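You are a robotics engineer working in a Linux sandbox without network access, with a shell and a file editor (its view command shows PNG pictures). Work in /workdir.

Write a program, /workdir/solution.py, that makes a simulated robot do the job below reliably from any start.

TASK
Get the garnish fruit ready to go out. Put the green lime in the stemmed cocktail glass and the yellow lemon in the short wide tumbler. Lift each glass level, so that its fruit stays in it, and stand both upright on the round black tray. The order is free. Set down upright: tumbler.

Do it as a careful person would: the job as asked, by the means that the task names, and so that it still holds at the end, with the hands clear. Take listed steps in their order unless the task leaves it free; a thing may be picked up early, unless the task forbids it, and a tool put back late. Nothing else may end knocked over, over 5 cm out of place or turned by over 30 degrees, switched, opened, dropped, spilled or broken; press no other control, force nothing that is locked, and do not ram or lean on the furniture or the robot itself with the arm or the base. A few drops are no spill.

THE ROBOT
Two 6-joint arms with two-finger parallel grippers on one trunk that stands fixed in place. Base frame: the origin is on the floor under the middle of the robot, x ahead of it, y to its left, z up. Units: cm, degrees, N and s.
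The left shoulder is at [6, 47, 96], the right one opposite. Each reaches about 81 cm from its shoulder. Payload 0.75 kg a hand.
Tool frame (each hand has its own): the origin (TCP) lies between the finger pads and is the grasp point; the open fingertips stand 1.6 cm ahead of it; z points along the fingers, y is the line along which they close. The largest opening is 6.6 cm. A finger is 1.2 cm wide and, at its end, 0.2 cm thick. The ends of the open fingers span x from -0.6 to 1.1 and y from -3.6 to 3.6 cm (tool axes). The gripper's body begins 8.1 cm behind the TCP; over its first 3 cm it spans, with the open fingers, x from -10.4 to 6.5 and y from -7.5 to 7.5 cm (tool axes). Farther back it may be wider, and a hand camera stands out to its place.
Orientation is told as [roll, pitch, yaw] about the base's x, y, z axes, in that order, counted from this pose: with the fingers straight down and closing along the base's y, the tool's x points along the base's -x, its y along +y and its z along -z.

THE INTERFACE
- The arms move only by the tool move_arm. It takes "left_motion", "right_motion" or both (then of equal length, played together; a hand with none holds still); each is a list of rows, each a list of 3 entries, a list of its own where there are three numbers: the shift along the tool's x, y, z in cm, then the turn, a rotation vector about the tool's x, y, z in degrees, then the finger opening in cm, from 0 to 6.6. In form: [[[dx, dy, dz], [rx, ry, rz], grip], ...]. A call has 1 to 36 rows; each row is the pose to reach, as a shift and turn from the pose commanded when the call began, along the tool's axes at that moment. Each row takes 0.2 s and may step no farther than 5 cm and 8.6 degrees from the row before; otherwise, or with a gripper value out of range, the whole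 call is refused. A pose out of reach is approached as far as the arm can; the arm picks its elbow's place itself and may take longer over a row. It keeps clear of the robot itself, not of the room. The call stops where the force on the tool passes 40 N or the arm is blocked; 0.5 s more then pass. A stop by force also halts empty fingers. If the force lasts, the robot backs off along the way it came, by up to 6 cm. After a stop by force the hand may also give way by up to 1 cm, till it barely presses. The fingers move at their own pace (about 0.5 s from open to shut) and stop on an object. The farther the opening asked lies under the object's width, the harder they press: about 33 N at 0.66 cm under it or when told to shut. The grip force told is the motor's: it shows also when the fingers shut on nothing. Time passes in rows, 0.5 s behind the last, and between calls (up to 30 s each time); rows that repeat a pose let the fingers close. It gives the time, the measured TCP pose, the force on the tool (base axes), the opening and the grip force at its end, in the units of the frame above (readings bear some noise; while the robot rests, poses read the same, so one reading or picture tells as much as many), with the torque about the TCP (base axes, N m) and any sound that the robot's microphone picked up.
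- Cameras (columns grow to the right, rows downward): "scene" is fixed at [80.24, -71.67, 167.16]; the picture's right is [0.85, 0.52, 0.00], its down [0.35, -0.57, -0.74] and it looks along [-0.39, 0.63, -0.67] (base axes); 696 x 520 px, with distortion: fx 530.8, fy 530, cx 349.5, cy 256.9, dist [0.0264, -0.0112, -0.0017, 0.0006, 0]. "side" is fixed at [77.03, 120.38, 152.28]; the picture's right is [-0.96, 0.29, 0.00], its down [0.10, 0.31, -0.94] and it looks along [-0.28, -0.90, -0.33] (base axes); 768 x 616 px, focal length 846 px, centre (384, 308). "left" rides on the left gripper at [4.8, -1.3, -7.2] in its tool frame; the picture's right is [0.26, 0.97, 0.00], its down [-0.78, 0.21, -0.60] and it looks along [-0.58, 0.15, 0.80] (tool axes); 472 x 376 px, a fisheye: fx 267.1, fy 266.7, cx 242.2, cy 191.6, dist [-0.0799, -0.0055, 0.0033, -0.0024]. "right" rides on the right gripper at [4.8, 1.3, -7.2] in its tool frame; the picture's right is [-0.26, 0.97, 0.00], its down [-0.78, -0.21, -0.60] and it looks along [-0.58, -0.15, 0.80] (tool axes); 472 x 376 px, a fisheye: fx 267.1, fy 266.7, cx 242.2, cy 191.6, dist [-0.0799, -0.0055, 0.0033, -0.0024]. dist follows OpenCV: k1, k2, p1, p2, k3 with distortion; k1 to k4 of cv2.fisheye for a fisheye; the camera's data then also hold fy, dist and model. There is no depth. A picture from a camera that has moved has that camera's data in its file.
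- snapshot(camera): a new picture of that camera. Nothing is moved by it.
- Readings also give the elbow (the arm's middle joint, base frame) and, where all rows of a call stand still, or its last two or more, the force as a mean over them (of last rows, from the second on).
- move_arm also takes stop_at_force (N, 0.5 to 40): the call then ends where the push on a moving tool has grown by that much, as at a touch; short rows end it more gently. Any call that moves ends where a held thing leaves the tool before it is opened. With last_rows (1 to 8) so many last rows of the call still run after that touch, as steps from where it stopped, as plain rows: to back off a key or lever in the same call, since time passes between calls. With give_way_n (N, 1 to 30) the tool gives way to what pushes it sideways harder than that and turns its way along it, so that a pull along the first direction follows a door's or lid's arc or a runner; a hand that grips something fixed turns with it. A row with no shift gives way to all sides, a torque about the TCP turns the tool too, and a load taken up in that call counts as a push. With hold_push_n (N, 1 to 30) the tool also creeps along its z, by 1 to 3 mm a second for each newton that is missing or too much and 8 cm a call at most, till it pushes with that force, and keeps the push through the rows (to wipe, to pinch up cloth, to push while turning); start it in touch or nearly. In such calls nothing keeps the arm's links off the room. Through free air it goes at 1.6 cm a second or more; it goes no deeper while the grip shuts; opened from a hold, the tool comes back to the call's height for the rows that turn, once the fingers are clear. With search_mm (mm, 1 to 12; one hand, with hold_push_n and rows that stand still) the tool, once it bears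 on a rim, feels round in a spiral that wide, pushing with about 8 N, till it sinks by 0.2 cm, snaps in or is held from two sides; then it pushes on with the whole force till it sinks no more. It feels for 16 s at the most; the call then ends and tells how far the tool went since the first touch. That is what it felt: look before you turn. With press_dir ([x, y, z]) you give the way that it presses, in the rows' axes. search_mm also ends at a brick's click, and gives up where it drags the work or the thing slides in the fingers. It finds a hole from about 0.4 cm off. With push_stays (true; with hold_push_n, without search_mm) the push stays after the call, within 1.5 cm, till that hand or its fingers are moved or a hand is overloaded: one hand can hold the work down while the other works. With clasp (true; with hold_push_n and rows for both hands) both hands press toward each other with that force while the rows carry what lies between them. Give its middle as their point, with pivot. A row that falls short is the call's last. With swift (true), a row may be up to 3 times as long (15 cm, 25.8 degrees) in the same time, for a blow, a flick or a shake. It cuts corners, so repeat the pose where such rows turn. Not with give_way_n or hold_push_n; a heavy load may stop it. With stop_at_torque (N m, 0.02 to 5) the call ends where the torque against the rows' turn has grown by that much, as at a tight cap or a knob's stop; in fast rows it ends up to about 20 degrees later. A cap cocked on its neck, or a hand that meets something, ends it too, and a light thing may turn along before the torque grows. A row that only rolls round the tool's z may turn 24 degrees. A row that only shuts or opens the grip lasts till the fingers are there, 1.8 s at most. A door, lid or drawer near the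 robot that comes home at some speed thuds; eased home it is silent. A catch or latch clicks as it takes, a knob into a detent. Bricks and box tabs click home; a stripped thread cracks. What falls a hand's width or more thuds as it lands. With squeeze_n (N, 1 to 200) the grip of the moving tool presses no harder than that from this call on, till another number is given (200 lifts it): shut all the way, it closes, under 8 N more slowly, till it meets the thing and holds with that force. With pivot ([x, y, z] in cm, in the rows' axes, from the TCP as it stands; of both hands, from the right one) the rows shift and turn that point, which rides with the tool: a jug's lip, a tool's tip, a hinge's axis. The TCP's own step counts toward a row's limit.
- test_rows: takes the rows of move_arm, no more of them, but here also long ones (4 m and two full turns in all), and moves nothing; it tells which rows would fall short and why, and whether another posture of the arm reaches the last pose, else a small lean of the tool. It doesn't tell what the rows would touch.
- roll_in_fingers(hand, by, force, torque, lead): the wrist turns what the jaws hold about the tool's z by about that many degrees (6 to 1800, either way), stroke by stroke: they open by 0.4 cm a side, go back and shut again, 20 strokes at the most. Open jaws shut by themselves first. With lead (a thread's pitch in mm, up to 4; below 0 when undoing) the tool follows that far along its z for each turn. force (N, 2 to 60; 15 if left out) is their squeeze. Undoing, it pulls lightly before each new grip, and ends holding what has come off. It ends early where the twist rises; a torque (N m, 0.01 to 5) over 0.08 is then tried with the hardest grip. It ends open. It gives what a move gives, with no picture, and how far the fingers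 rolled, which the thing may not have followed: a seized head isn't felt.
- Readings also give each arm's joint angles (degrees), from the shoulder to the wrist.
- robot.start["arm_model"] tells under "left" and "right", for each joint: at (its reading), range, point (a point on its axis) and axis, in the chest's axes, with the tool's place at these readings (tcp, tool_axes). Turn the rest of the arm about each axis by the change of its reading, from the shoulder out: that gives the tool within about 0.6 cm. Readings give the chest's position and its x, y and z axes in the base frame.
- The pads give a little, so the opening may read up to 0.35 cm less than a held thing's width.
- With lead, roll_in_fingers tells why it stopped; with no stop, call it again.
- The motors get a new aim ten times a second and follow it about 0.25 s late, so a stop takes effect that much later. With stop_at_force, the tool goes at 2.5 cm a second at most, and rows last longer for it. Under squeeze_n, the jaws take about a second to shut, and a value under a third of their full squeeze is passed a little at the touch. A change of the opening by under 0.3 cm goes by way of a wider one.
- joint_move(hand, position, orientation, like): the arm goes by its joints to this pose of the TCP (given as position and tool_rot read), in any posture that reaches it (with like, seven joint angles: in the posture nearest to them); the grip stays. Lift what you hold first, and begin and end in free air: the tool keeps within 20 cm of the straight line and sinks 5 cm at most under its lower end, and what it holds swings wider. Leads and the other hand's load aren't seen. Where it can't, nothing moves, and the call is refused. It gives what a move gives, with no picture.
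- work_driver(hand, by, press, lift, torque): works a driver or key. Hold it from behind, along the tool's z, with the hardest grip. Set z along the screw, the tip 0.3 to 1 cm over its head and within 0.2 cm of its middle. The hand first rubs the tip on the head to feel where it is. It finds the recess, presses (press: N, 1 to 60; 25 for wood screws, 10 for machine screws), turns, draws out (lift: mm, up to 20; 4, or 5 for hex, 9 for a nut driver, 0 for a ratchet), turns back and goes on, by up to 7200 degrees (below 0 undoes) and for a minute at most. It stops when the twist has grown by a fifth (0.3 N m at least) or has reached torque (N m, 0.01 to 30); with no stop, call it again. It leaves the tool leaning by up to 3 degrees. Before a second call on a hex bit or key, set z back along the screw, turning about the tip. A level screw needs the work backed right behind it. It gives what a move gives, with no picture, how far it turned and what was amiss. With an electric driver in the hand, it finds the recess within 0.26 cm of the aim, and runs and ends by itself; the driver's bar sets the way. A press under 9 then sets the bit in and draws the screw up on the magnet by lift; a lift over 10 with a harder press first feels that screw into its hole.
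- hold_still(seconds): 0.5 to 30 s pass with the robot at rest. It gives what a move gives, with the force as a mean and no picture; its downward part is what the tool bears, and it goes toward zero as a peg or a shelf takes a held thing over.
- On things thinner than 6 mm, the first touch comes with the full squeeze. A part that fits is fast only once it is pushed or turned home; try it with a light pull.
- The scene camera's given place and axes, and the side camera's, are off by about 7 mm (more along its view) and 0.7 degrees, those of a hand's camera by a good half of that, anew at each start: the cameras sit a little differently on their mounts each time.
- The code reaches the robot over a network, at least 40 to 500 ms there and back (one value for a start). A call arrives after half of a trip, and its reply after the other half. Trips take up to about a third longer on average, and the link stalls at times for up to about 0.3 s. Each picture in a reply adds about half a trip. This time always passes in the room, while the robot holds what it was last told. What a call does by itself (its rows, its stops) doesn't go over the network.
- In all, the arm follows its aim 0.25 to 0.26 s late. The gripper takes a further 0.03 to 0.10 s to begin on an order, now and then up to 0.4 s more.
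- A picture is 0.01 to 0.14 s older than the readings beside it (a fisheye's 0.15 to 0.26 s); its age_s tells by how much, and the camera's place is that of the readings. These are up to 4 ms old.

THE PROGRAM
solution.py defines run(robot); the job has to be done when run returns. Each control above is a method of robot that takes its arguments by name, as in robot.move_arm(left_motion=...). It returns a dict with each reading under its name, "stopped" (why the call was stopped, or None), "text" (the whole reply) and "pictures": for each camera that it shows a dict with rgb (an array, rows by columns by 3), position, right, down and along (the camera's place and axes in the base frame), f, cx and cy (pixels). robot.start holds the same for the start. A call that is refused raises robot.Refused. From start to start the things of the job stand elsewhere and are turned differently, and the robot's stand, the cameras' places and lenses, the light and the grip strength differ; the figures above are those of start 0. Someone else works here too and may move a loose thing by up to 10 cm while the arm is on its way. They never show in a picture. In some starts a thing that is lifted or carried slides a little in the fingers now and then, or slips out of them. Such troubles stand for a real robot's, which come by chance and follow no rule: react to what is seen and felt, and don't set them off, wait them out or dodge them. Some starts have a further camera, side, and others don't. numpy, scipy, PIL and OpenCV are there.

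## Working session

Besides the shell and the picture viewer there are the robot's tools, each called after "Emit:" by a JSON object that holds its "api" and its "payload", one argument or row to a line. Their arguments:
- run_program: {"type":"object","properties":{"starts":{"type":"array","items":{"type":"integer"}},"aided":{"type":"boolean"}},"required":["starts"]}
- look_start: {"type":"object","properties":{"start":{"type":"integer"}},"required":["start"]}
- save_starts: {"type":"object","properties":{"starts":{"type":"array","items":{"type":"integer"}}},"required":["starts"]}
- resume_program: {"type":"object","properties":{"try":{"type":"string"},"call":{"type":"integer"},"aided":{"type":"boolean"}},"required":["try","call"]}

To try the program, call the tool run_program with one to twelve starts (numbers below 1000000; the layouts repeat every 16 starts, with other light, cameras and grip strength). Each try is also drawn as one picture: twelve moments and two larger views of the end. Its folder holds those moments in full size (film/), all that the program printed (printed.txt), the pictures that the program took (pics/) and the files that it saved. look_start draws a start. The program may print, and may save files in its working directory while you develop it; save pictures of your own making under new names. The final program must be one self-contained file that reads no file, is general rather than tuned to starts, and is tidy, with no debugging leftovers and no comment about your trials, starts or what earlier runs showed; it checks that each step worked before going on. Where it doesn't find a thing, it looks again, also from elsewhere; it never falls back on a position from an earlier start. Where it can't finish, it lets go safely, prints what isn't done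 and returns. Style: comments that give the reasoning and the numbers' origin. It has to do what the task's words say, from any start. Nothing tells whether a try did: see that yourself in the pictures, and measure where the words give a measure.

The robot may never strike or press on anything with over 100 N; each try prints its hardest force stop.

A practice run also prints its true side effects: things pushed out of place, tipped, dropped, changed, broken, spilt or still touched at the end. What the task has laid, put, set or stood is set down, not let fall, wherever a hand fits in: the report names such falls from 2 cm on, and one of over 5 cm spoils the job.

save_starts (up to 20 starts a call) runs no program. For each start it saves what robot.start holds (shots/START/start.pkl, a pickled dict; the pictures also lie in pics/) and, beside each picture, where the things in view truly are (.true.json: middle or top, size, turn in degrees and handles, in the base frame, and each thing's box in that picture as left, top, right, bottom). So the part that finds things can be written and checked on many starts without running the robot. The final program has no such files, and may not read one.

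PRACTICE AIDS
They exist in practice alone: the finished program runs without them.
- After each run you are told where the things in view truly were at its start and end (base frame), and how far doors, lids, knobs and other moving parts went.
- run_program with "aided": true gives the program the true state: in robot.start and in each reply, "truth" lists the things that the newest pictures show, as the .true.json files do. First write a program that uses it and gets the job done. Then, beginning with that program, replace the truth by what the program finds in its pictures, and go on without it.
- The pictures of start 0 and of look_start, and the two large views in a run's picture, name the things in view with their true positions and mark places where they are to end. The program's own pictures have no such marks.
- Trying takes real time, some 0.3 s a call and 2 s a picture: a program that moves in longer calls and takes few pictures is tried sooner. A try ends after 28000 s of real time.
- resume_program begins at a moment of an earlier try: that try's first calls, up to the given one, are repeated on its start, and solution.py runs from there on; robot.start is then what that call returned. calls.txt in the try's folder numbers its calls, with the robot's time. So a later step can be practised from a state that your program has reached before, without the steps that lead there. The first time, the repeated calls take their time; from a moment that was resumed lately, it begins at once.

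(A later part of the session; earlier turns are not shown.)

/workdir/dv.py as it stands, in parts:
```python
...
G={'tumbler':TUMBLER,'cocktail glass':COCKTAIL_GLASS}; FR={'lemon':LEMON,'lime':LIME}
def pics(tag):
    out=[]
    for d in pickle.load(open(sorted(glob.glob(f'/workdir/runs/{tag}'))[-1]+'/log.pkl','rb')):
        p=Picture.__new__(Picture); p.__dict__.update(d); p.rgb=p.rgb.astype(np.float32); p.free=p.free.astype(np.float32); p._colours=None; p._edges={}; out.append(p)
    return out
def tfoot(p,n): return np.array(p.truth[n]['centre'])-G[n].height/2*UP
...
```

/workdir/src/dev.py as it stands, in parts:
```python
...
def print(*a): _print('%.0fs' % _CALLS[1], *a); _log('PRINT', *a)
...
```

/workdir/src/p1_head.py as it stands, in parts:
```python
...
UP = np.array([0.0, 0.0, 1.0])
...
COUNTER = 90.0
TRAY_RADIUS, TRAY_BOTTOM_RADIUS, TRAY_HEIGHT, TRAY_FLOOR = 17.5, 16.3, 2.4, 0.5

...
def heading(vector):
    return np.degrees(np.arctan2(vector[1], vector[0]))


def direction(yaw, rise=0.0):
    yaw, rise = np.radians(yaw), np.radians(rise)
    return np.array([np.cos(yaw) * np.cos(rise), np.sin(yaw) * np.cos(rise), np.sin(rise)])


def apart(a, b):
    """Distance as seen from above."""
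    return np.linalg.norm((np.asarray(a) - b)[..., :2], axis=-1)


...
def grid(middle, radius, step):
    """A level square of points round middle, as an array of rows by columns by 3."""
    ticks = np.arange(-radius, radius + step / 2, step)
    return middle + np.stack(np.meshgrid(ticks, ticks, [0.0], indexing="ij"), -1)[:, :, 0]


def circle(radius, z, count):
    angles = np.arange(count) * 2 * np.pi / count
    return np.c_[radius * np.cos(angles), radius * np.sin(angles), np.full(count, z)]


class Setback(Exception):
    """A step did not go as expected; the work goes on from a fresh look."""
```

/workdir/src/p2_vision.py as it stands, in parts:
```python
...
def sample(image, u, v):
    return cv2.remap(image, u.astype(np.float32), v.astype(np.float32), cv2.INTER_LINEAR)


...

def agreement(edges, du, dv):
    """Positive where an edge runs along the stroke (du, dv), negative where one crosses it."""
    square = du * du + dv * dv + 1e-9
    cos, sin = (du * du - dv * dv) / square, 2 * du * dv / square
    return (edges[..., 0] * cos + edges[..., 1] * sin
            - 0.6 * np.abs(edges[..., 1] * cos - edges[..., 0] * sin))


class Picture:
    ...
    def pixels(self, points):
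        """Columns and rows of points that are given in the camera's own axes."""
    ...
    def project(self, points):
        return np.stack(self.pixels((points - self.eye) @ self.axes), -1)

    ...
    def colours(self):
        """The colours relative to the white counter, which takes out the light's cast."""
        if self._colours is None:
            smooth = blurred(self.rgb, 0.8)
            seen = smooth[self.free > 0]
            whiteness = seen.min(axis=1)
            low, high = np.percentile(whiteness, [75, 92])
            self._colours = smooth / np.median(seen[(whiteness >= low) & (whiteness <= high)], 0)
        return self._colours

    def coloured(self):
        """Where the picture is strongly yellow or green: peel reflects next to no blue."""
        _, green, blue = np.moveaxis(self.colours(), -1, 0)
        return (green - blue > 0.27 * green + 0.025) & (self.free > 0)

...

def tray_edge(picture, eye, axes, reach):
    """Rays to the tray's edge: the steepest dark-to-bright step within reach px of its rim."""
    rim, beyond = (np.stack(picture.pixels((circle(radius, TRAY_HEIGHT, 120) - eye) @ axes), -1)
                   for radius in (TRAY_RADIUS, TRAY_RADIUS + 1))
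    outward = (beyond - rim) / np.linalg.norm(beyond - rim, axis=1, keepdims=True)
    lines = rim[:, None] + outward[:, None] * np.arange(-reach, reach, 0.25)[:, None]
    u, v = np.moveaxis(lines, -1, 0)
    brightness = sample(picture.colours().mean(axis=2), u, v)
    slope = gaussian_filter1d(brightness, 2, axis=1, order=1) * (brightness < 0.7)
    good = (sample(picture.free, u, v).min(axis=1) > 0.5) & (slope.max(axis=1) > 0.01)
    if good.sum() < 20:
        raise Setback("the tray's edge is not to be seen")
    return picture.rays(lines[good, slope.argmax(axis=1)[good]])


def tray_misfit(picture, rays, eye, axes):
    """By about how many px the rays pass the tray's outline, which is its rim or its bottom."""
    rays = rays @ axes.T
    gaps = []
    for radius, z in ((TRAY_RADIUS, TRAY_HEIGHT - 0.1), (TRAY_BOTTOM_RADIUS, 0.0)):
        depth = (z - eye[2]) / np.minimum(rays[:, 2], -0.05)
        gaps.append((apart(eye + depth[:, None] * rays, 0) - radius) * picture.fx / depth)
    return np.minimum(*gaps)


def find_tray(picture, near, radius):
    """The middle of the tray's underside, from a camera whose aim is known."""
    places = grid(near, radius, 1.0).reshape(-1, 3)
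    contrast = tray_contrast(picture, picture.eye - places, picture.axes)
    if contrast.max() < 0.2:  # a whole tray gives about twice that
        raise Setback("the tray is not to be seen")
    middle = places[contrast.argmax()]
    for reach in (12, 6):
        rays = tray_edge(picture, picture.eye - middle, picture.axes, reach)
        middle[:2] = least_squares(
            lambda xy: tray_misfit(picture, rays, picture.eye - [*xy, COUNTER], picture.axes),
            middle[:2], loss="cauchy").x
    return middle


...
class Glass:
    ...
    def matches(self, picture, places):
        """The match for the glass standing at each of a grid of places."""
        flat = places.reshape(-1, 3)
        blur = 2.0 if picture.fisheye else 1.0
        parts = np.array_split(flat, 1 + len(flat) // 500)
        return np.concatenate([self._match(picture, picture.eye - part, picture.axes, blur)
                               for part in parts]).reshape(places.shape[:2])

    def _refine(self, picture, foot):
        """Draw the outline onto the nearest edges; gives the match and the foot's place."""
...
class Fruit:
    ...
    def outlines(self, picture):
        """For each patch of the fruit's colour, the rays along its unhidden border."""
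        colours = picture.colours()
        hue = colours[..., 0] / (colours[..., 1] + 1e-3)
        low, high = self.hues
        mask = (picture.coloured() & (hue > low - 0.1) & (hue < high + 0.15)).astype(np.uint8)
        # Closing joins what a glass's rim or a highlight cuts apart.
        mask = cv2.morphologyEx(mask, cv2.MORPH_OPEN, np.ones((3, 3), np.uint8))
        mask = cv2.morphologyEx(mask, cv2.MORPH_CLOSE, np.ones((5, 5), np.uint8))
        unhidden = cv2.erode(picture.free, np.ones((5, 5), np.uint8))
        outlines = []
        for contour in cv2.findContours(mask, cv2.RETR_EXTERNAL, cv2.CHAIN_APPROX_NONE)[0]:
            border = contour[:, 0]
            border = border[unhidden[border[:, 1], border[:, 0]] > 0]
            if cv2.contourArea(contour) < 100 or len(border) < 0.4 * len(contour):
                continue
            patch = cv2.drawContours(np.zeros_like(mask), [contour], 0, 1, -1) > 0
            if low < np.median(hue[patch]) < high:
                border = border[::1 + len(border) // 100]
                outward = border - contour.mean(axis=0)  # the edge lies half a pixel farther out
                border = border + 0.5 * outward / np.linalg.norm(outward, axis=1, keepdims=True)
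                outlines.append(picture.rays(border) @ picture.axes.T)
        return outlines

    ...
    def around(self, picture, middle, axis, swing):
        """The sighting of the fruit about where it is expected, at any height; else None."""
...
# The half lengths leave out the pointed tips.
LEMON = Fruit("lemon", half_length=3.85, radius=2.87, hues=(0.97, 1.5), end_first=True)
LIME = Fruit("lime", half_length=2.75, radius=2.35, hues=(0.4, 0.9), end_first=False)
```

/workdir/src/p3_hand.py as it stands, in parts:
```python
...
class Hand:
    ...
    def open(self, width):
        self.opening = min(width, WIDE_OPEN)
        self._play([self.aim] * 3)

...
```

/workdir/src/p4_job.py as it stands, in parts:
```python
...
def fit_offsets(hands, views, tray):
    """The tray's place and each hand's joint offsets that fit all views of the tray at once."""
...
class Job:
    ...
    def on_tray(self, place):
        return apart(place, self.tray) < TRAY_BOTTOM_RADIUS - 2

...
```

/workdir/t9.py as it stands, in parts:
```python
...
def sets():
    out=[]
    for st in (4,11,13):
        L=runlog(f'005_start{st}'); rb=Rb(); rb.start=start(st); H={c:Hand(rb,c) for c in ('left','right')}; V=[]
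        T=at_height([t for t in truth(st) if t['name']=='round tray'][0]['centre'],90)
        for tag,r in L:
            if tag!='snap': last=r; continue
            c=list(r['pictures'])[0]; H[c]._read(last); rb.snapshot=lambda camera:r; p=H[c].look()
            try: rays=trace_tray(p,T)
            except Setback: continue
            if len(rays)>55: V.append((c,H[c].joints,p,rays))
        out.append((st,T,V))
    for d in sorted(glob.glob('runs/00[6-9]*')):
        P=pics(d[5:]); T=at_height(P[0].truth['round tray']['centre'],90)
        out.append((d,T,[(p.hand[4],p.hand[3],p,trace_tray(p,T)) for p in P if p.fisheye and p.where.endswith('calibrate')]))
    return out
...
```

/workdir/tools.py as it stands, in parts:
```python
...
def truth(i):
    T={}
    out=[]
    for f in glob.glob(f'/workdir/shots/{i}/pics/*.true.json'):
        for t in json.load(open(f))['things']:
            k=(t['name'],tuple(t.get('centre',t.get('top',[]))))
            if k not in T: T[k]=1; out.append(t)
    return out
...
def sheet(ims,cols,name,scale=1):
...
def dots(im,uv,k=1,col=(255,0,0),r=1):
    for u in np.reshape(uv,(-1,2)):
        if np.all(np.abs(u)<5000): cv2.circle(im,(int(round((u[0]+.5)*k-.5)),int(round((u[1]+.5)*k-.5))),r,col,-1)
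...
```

View /workdir/v/a.png

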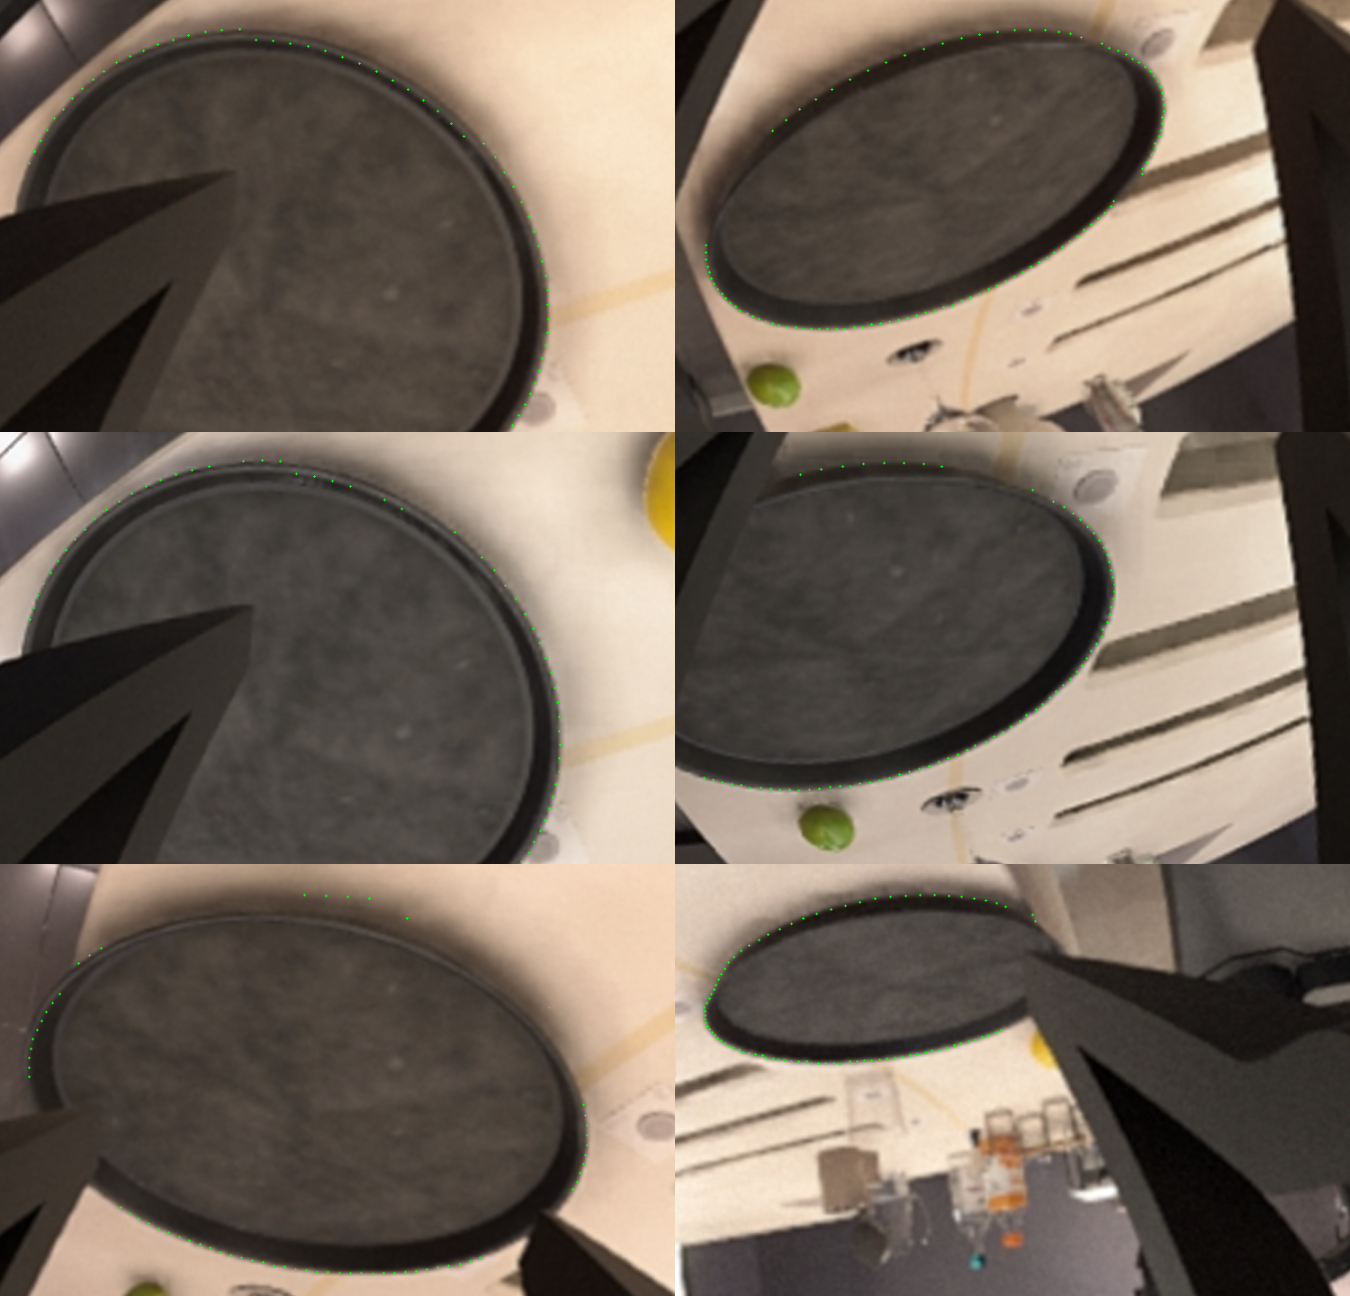

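```bash
cd /workdir && python - <<'E'
s=open('/workdir/src/p2_vision.py').read()
a=s.index("def tray_edge"); b=s.index("def find_tray")
s=s[:a]+'''def tray_edge(picture, eye, axes, reach):
    """Rays to the tray's rim: the steepest dark-to-bright step within reach px of it.

    The near third is left out, as it merges with the tray's side and shadow.
    """
    ring = circle(TRAY_RADIUS, TRAY_HEIGHT, 150)
    ring = ring[ring @ direction(heading(eye)) < NEAR * TRAY_RADIUS]
    rim, beyond = (np.stack(picture.pixels((ring * [scale, scale, 1] - eye) @ axes), -1)
                   for scale in (1, 1.05))
    outward = (beyond - rim) / np.linalg.norm(beyond - rim, axis=1, keepdims=True)
    lines = rim[:, None] + outward[:, None] * np.arange(-reach, reach, 0.25)[:, None]
    u, v = np.moveaxis(lines, -1, 0)
    brightness = sample(picture.colours().mean(axis=2), u, v)
    slope = gaussian_filter1d(brightness, 2, axis=1, order=1) * (brightness < 0.7)
    good = (sample(picture.free, u, v).min(axis=1) > 0.5) & (slope.max(axis=1) > SLOPE)
    if good.sum() < 20:
        raise Setback("the tray's edge is not to be seen")
    return picture.rays(lines[good, slope.argmax(axis=1)[good]])


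def tray_misfit(picture, rays, eye, axes):
    """By about how many px the rays pass the tray's rim."""
    rays = rays @ axes.T
    depth = (TRAY_HEIGHT - eye[2]) / np.minimum(rays[:, 2], -0.05)
    hits = eye + depth[:, None] * rays
    across = np.cross(rays, np.cross(UP, hits))
    across /= np.linalg.norm(across, axis=1, keepdims=True)
    gaps = hits[:, :2] * (1 - TRAY_RADIUS / apart(hits, 0))[:, None]
    return (gaps * across[:, :2]).sum(axis=1) * picture.fx / depth


NEAR, SLOPE = 0.5, 0.02
'''+s[b:]
open('/workdir/src/p2_vision.py','w').write(s)
E
cat > t10.py <<'E'
from t9 import *
import dv,t9
for near,slope,R in ((.5,.02,17.5),(.3,.02,17.5),(.1,.02,17.5),(.3,.03,17.5),(.3,.02,17.4)):
  dv.NEAR,dv.SLOPE,dv.TRAY_RADIUS=near,slope,R; print(near,slope,R)
  for st,T,V in sets():
        res=[]; ls=least_squares
        dv.least_squares=lambda *a,**k:(res.append(ls(*a,**k)),res[-1])[1]
        m,o=fit_offsets(['left','right'],V,T); dv.least_squares=ls; x=res[-1].x
        print('  ',len(V),sum(len(v[3]) for v in V),(m-T)[:2],'cost %.1f prior %.1f'%(res[-1].cost,.5*x@x),o['left'],o['right'],x[12:].reshape(-1,6).mean(0)[:3]*.3)
E
sed -i 's/len(rays)>55/len(rays)>35/' t9.py; python t10.py
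```

```text
0.5 0.02 17.5
   10 621 [-0.27 -0.77] cost 16.3 prior 11.9 [ 0.35 -0.76  0.64  3.53  1.63] [ 1.18 -1.8  -6.32  1.26 -3.51] [ 0.  0. -0.]
   11 678 [0.08 0.06] cost 13.0 prior 5.9 [ 0.87 -0.99 -2.6   0.49 -0.38] [-0.44 -0.06  0.65  0.63 -2.91] [-0.   -0.    0.04]
   9 551 [-0.09 -0.18] cost 5.5 prior 2.9 [-0.14  0.4   1.03  1.97  3.16] [-0.47  0.04  1.09 -0.23  3.46] [ 0.  0. -0.]
   6 391 [ 0.18 -0.21] cost 6.1 prior 3.2 [ 0.38  0.73 -0.7  -1.83 -0.84] [ 0.65  0.22  0.6  -3.63 -2.97] [-0.    0.    0.08]
0.3 0.02 17.5
   10 560 [-0.15 -0.86] cost 13.7 prior 10.1 [ 0.23 -0.65  0.73  3.29  1.62] [ 1.05 -1.37 -6.34  0.83 -3.3 ] [0. 0. 0.]
   11 609 [ 0.19 -0.12] cost 7.5 prior 3.9 [ 0.64 -0.68 -2.52 -0.05 -0.39] [-0.65 -0.12  0.61  0.79 -2.76] [-0.    0.    0.05]
   8 461 [ 0.03 -0.16] cost 4.9 prior 2.5 [-0.19  0.39  1.15  1.89  3.13] [-0.27 -0.04  1.01 -0.23  3.6 ] [-0.  0.  0.]
   6 350 [ 0.03 -0.5 ] cost 4.4 prior 2.0 [ 0.14  0.5  -0.85 -1.62 -0.82] [ 0.49 -0.26  0.59 -3.08 -2.5 ] [-0.    0.    0.06]
0.1 0.02 17.5
   9 476 [-0.36 -0.48] cost 10.4 prior 7.9 [ 0.08 -0.44  0.87  3.24  1.71] [ 0.47  0.02 -5.92 -0.88 -4.34] [ 0.    0.   -0.01]
   10 508 [0.02 0.  ] cost 5.3 prior 2.3 [ 0.45 -0.61 -2.44 -0.1  -0.28] [-0.14  0.1   0.66  0.53 -2.48] [-0.   -0.    0.02]
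   8 413 [ 0.19 -0.1 ] cost 4.3 prior 2.4 [-0.25  0.38  1.31  1.8   3.07] [-0.28 -0.06  0.97 -0.33  3.62] [-0.    0.    0.01]
   6 318 [-0.27 -1.09] cost 2.6 prior 1.3 [-0.17 -0.19 -1.18 -0.95 -1.2 ] [ 0.27 -0.59  0.51 -2.53 -1.87] [0.   0.   0.03]
0.3 0.03 17.5
   9 517 [-0.37 -0.59] cost 11.0 prior 8.3 [ 0.2  -0.48  0.74  3.31  1.65] [ 0.4   0.05 -5.95 -0.76 -4.23] [ 0.  0. -0.]
   10 568 [ 0.33 -0.13] cost 6.3 prior 3.3 [ 0.75 -0.73 -2.49 -0.05 -0.42] [-0.31  0.08  0.52  0.5  -2.28] [-0.    0.    0.05]
   8 448 [ 0.02 -0.16] cost 4.6 prior 2.5 [-0.2   0.39  1.16  1.89  3.13] [-0.27 -0.04  1.01 -0.23  3.61] [-0.  0.  0.]
   6 350 [ 0.03 -0.5 ] cost 4.4 prior 2.0 [ 0.14  0.5  -0.85 -1.62 -0.82] [ 0.49 -0.26  0.59 -3.08 -2.5 ] [-0.    0.    0.06]
0.3 0.02 17.4
   10 562 [-0.15 -0.89] cost 13.9 prior 10.4 [ 0.14 -0.58  0.74  3.19  1.68] [ 1.2  -1.47 -6.41  0.91 -3.34] [ 0.    0.   -0.03]
   11 609 [-0.04 -0.06] cost 6.2 prior 3.0 [ 0.42 -0.5  -2.56 -0.12 -0.32] [-0.36 -0.06  0.66  0.75 -2.89] [0.   0.   0.01]
   8 462 [-0.05  0.05] cost 5.0 prior 2.6 [-0.22  0.42  1.26  2.    3.15] [-0.1  -0.07  1.03 -0.31  3.34] [ 0.   -0.   -0.03]
   6 353 [-0.14 -0.46] cost 4.4 prior 2.0 [ 0.08  0.46 -0.83 -1.47 -0.46] [ 0.63 -0.26  0.62 -3.   -2.86] [0.   0.   0.03]
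```

```bash
cd /workdir && python - <<'E'
s=open('/workdir/src/p2_vision.py').read()
s=s.replace("NEAR, SLOPE = 0.5, 0.02\n","").replace("NEAR * TRAY","0.5 * TRAY").replace("> SLOPE","> 0.025")
open('/workdir/src/p2_vision.py','w').write(s)
s=open('/workdir/src/p1_head.py').read()
s=s.replace("TRAY_RADIUS, TRAY_BOTTOM_RADIUS, TRAY_HEIGHT, TRAY_FLOOR = 17.5, 16.3, 2.4, 0.5","TRAY_RADIUS, TRAY_HEIGHT, TRAY_FLOOR = 17.5, 2.4, 0.45")
open('/workdir/src/p1_head.py','w').write(s)
s=open('/workdir/src/p4_job.py').read()
s=s.replace("TRAY_BOTTOM_RADIUS - 2","TRAY_RADIUS - 3")
open('/workdir/src/p4_job.py','w').write(s)
E
python t6.py | cut -c1-68; cat > t11.py <<'E'
from dv import *
import sys
for d in sorted(glob.glob('runs/'+sys.argv[1])):
  out=[]
  for p in pics(d[5:]):
    for u in p.uses:
        if u[0]=='glass' and p.fisheye:
            g=G[u[1]]; T=tfoot(p,u[1]); places=grid(u[2],11,.3); m=g.matches(p,places); pk=(m==maximum_filter(m,3))&(apart(places,T)>2.5)
            F=[g._refine(p,f) for f in places[pk][np.argsort(-m[pk])[:8]]]; F=[f for f in F if apart(f[1],T)>2.2]; f=max(F,key=lambda f:f[0])
            out.append('%s%d %.2f/%.2f@%.0f'%(u[1][0],p.n,u[4][0],f[0],apart(f[1],T)))
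  print(d,' | '.join(out))
E
python t11.py '006*'
```

```text
  0  0.1  0.4 c0.42 | -0.2 -0.4 0.70/0.26 |  0.3  0.1 0.43/0.29 |  0
  1 -0.5 -1.2 c0.45 | -0.4 -0.3 0.60/0.21 |  0.4  0.0 0.57/0.38 | -0
  2  0.7 -0.1 c0.32 | -0.1  0.4 0.66/0.38 |  0.0  0.0 0.36/0.23 |  0
  3  0.6  0.5 c0.49 | -0.6 -0.5 0.65/0.23 |  0.5  0.1 0.30/0.17 | -0
  4 -0.2  1.6 c0.39 | -0.2 -0.2 0.60/0.25 | -0.1 -0.2 0.43/0.14 |  0
  5 -0.8  1.0 c0.40 |  0.5 -0.6 0.65/0.29 | -0.2  0.4 0.42/0.30 |  0
  6  1.3  2.3 c0.47 | -0.1 -0.1 0.57/0.36 | -0.2 -0.5 0.55/0.47 | -0
  7  1.2 -1.7 c0.46 | -0.3  1.0 0.68/0.19 | -0.4 -0.3 0.39/0.29 |  0
  8  0.2 -0.1 c0.35 | -0.1 -0.2 0.65/0.24 |  0.1  0.0 0.42/0.29 |  0
  9  1.3  1.9 c0.37 | -0.5 -1.5 0.70/0.19 |  0.3  0.4 0.42/0.20 | -0
 10  0.2  0.9 c0.46 |  0.2 -0.4 0.64/0.25 |  0.0  0.3 0.75/0.22 | -0
 11 -1.4 -0.2 c0.41 |  0.2  0.1 0.74/0.28 |  0.0 -0.3 0.68/0.20 |  0
 12  0.5 -2.0 c0.41 |  0.0  0.2 0.69/0.22 | -0.2  0.2 0.37/0.30 |  0
 13 -0.5  0.4 c0.47 |  0.2  0.2 0.63/0.20 | -0.1  0.3 0.39/0.36 |  0
 14 -1.4  0.4 c0.39 |  0.5 -0.3 0.68/0.24 | -10.1 40.7 0.32/0.35 |  
 15  0.1 -0.1 c0.40 | -0.2  0.1 0.69/0.35 |  0.2 -0.4 0.43/0.25 | -0
runs/006_start1 t11 0.42/0.15@14 | t17 0.28/0.14@8 | t19 0.30/0.12@13 | t20 0.26/0.13@10 | t22 0.29/0.13@13 | t26 0.44/0.10@14 | t32 0.29/0.15@8 | t34 0.30/0.15@8 | t35 0.25/0.13@8 | t37 0.28/0.12@13 | t41 0.44/0.15@14 | t47 0.29/0.15@8 | t49 0.29/0.14@8 | t51 0.34/0.17@18 | t52 0.27/0.16@7 | t56 0.43/0.13@15 | t62 0.28/0.16@8 | t64 0.28/0.14@8 | t66 0.29/0.17@17 | t68 0.31/0.17@17 | t71 0.41/0.11@14 | t77 0.31/0.14@7 | t79 0.21/0.10@12 | t81 0.28/0.17@11 | t84 0.22/0.18@8 | t85 0.32/0.13@7 | t86 0.36/0.25@12 | t87 0.29/0.22@10 | t94 0.48/0.20@8 | c98 0.59/0.27@15 | c103 0.60/0.15@7 | c105 0.55/0.34@12 | c107 0.52/0.44@12 | c110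 0.50/0.22@15 | c114 0.49/0.26@15 | c115 0.44/0.12@13 | c116 0.40/0.18@13 | c117 0.35/0.13@11 | c118 0.22/0.28@9 | c125 0.55/0.29@4
```

```bash
cd /workdir && cat > t12.py <<'E'
from dv import *
import sys
P=pics(sys.argv[1]); ims=[]
for i in sys.argv[2].split(','):
    p=P[int(i)]; im=(255*(p.rgb/255)**.6).astype(np.uint8)
    cv2.drawContours(im,cv2.findContours(p.coloured().astype(np.uint8),cv2.RETR_LIST,1)[0],-1,(255,0,255),1)
    for f in (LIME,LEMON):
        for r in f.outlines(p): dots(im,np.stack(p.pixels(r@p.axes),-1),1,(0,255,255) if f is LIME else (255,0,0))
    ims.append(im if p.fisheye else cv2.resize(im,(472,353)))
sheet(ims,3,'v/a.png',1)
E
python t12.py 006_start1 77,79,103,105,110,115
```

```text
(no output)
```

View /workdir/v/a.png

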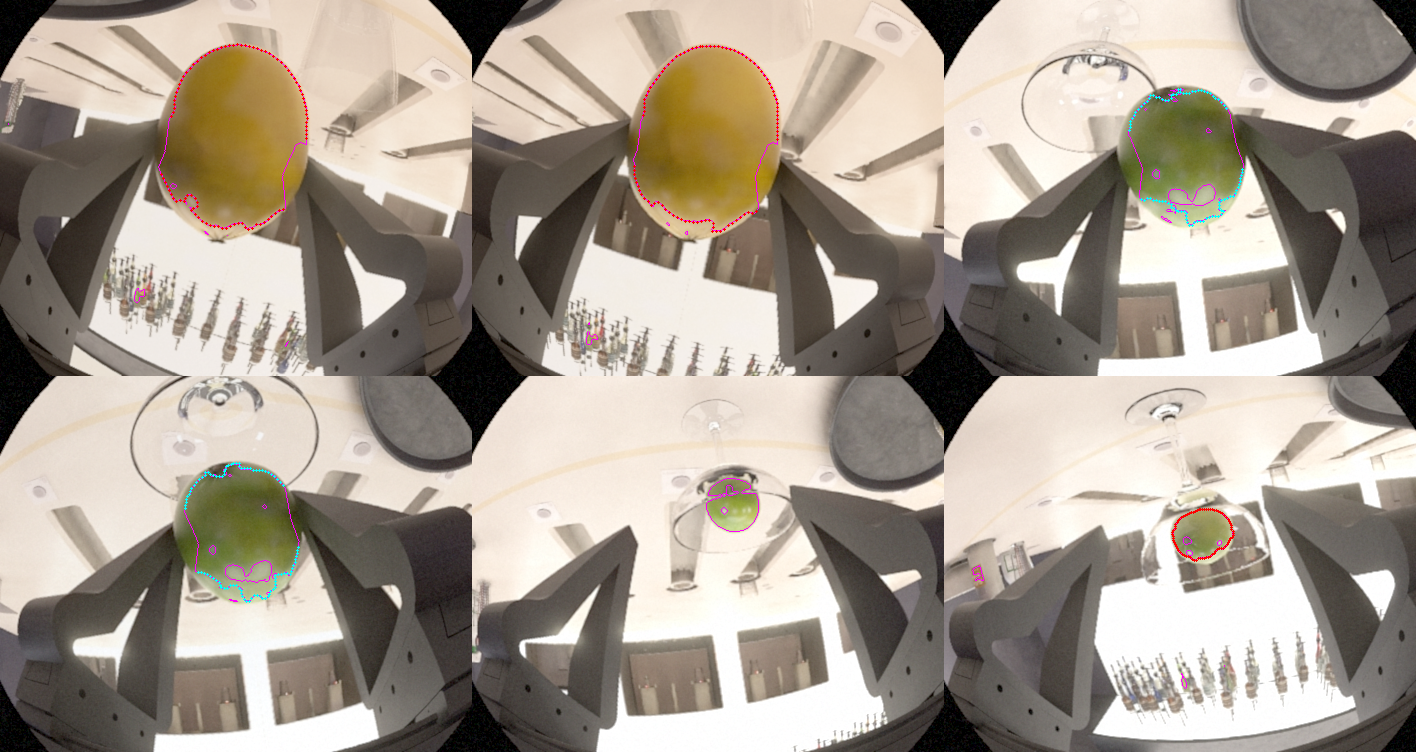

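```bash
cd /workdir && python - <<'E'
s=open('/workdir/src/p2_vision.py').read()
a=s.index("            seen = smooth[self.free > 0]"); b=s.index("        return self._colours")
s=s[:a]+'''            seen = smooth[self.free > 0]
            cast = brightest(seen[seen.max(axis=1) < 225])  # overexposed parts have lost the cast
            self._colours = smooth / (cast * brightest(seen)[1] / cast[1])
'''+s[b:]
s=s.replace('''def agreement(''','''def brightest(colours):
    """The typical colour among the bright ones, leaving out lamps and glints."""
    whiteness = colours.min(axis=1)
    low, high = np.percentile(whiteness, [80, 94])
    return np.median(colours[(whiteness >= low) & (whiteness <= high)], axis=0)


def agreement(''')
s=s.replace("0.27 * green + 0.025","0.27 * green + 0.015")
a=s.index("            border = contour[:, 0]"); b=s.index("                border = border[::1 + len")
s=s[:a]+'''            if cv2.contourArea(contour) < 100:
                continue
            # A fruit is convex: dents in the patch are highlights or things in front of it.
            hull = cv2.fillConvexPoly(np.zeros_like(mask), cv2.convexHull(contour), 1)
            usable = (unhidden > 0) & (cv2.erode(hull, np.ones((5, 5), np.uint8)) == 0)
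            border = contour[usable[contour[..., 1], contour[..., 0]]]
            if len(border) > 0.25 * len(contour) and low < np.median(hue[hull & mask > 0]) < high:
'''+s[b:]
s=s.replace("hues=(0.97, 1.5)","hues=(0.95, 1.5)").replace("hues=(0.4, 0.9)","hues=(0.4, 0.98)")
open('/workdir/src/p2_vision.py','w').write(s)
E
cat > t13.py <<'E'
from dv import *
import sys
for d in sorted(glob.glob('runs/'+sys.argv[1])):
  H={'lemon':[],'lime':[]}; E=[]
  for p in pics(d[5:]):
    for n,f in FR.items():
        c=np.array(p.truth[n]['centre']); u=p.project(c).astype(int); r=int(p.fx*2/np.linalg.norm(c-p.eye))
        if r<u[0]<p.rgb.shape[1]-r and r<u[1]<p.rgb.shape[0]-r and (c-p.eye)@p.axes[:,2]>0:
            sl=np.s_[u[1]-r:u[1]+r,u[0]-r:u[0]+r]; m=p.coloured()[sl]
            if m.mean()>.5: k=p.colours()[sl][m]; H[n].append(np.median(k[:,0]/k[:,1]))
    for u in p.uses:
        if u[0]=='fruit' and u[2] and len(sys.argv)>2:
            s=FR[u[1]].around(p,*u[2]); print(p.n,u[1],s and ((s.middle-p.truth[u[1]]['centre']),(s.middle-p.hand[0])@p.hand[1],s.axis@p.hand[1],s.axis,'%.3f'%s.misfit))
  print(d,{n:np.percentile(h,[0,5,50,95,100]) for n,h in H.items()})
E
python t13.py '006*' v; python t6.py | cut -c66-;python t12.py 006_start1 77,79,103,105,110,115
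```

```text
77 lemon (array([0.97, 0.13, 0.2 ]), array([0.71, 0.09, 1.99]), array([-0.76,  0.07, -0.65]), array([-0.13,  0.11,  0.98]), '0.018')
79 lemon (array([ 0.87, -0.12,  0.06]), array([0.58, 0.1 , 1.91]), array([-0.85,  0.04, -0.53]), array([ 0.17, -0.02,  0.99]), '0.021')
103 lime (array([ 0.88, -0.3 , -1.42]), array([-0.47,  0.  ,  1.84]), array([-1.  , -0.01,  0.09]), array([0.86, 0.34, 0.38]), '0.027')
105 lime (array([ 0.47, -0.29, -0.9 ]), array([-0.29, -0.04,  1.22]), array([-0.99, -0.02, -0.15]), array([0.75, 0.28, 0.6 ]), '0.019')
runs/006_start1 {'lemon': array([1.01, 1.11, 1.13, 1.31, 1.44]), 'lime': array([0.78, 0.78, 0.82, 0.91, 0.93])}
  0.1 -0.4  0.3  12 0.021 h0.81 b0.39 |  0.3 -1.1  0.6 -11 0.053 h1.10 b0.30 0.7s
 -0.7 -0.1  0.3  -2 0.044 h0.82 b0.44 | -0.3  0.4  0.5   4 0.037 h1.11 b0.37 0.7s
  0.2  0.4  0.2   8 0.026 h0.83 b0.42 |  0.4 -0.8  0.2  -9 0.036 h1.11 b0.31 0.7s
 -0.8 -0.3  0.3 -13 0.024 h0.75 b0.47 |  0.4 -0.1 -0.1   1 0.020 0.072 h1.22 b0.17 0.7s
  0.2  0.3 -0.0   1 0.022 h0.75 b0.34 |  0.5 -0.2  0.5  -5 0.047 h1.00 b0.38 0.7s
  0.4 -0.8  0.2   6 0.025 h0.77 b0.34 |  0.2 -0.5  0.4  -5 0.079 h1.14 b0.24 0.7s
 -0.1  0.2 -0.2 -13 0.039 h0.82 b0.40 | -0.3 -0.1  0.6  -1 0.050 h1.12 b0.35 0.7s
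  0.0  0.7  0.4  -5 0.043 h0.86 b0.36 |  0.6 -0.8  0.4   8 0.031 h1.15 b0.22 0.7s
  0.2 -0.4  0.4   8 0.050 h0.80 b0.48 |  0.5 -0.1  0.2  15 0.024 h1.14 b0.19 0.7s
 -0.4 -1.5  0.2 -12 0.019 h0.75 b0.40 |  0.2  0.3  0.4  -7 0.060 h1.13 b0.26 0.7s
 -0.1  0.4  0.2   4 0.031 h0.80 b0.34 |  0.1  0.9  0.6   5 0.035 h1.11 b0.33 0.7s
  0.5  0.3  0.4 -25 0.072 h0.75 b0.29 |  0.6 -0.5  0.4  -1 0.032 h0.97 b0.33 0.7s
  0.2  0.2  0.4  -3 0.042 h0.77 b0.36 |  0.6 -0.8  0.5  -1 0.036 0.076 h1.09 b0.29 0.6s
  0.2 -0.0  0.1  -5 0.018 h0.80 b0.33 |  0.4 -0.0 -0.2  -5 0.031 h1.15 b0.20 0.6s
|  0.5 -0.2  0.3 -11 0.026 h0.76 b0.38 |  0.7 -0.3  0.7 -12 0.049 h1.11 b0.33 0.7s
 -0.1  0.2  0.1 -10 0.024 h0.76 b0.36 |  0.6  0.0  0.5  -2 0.051 h1.11 b0.30 0.7s
```

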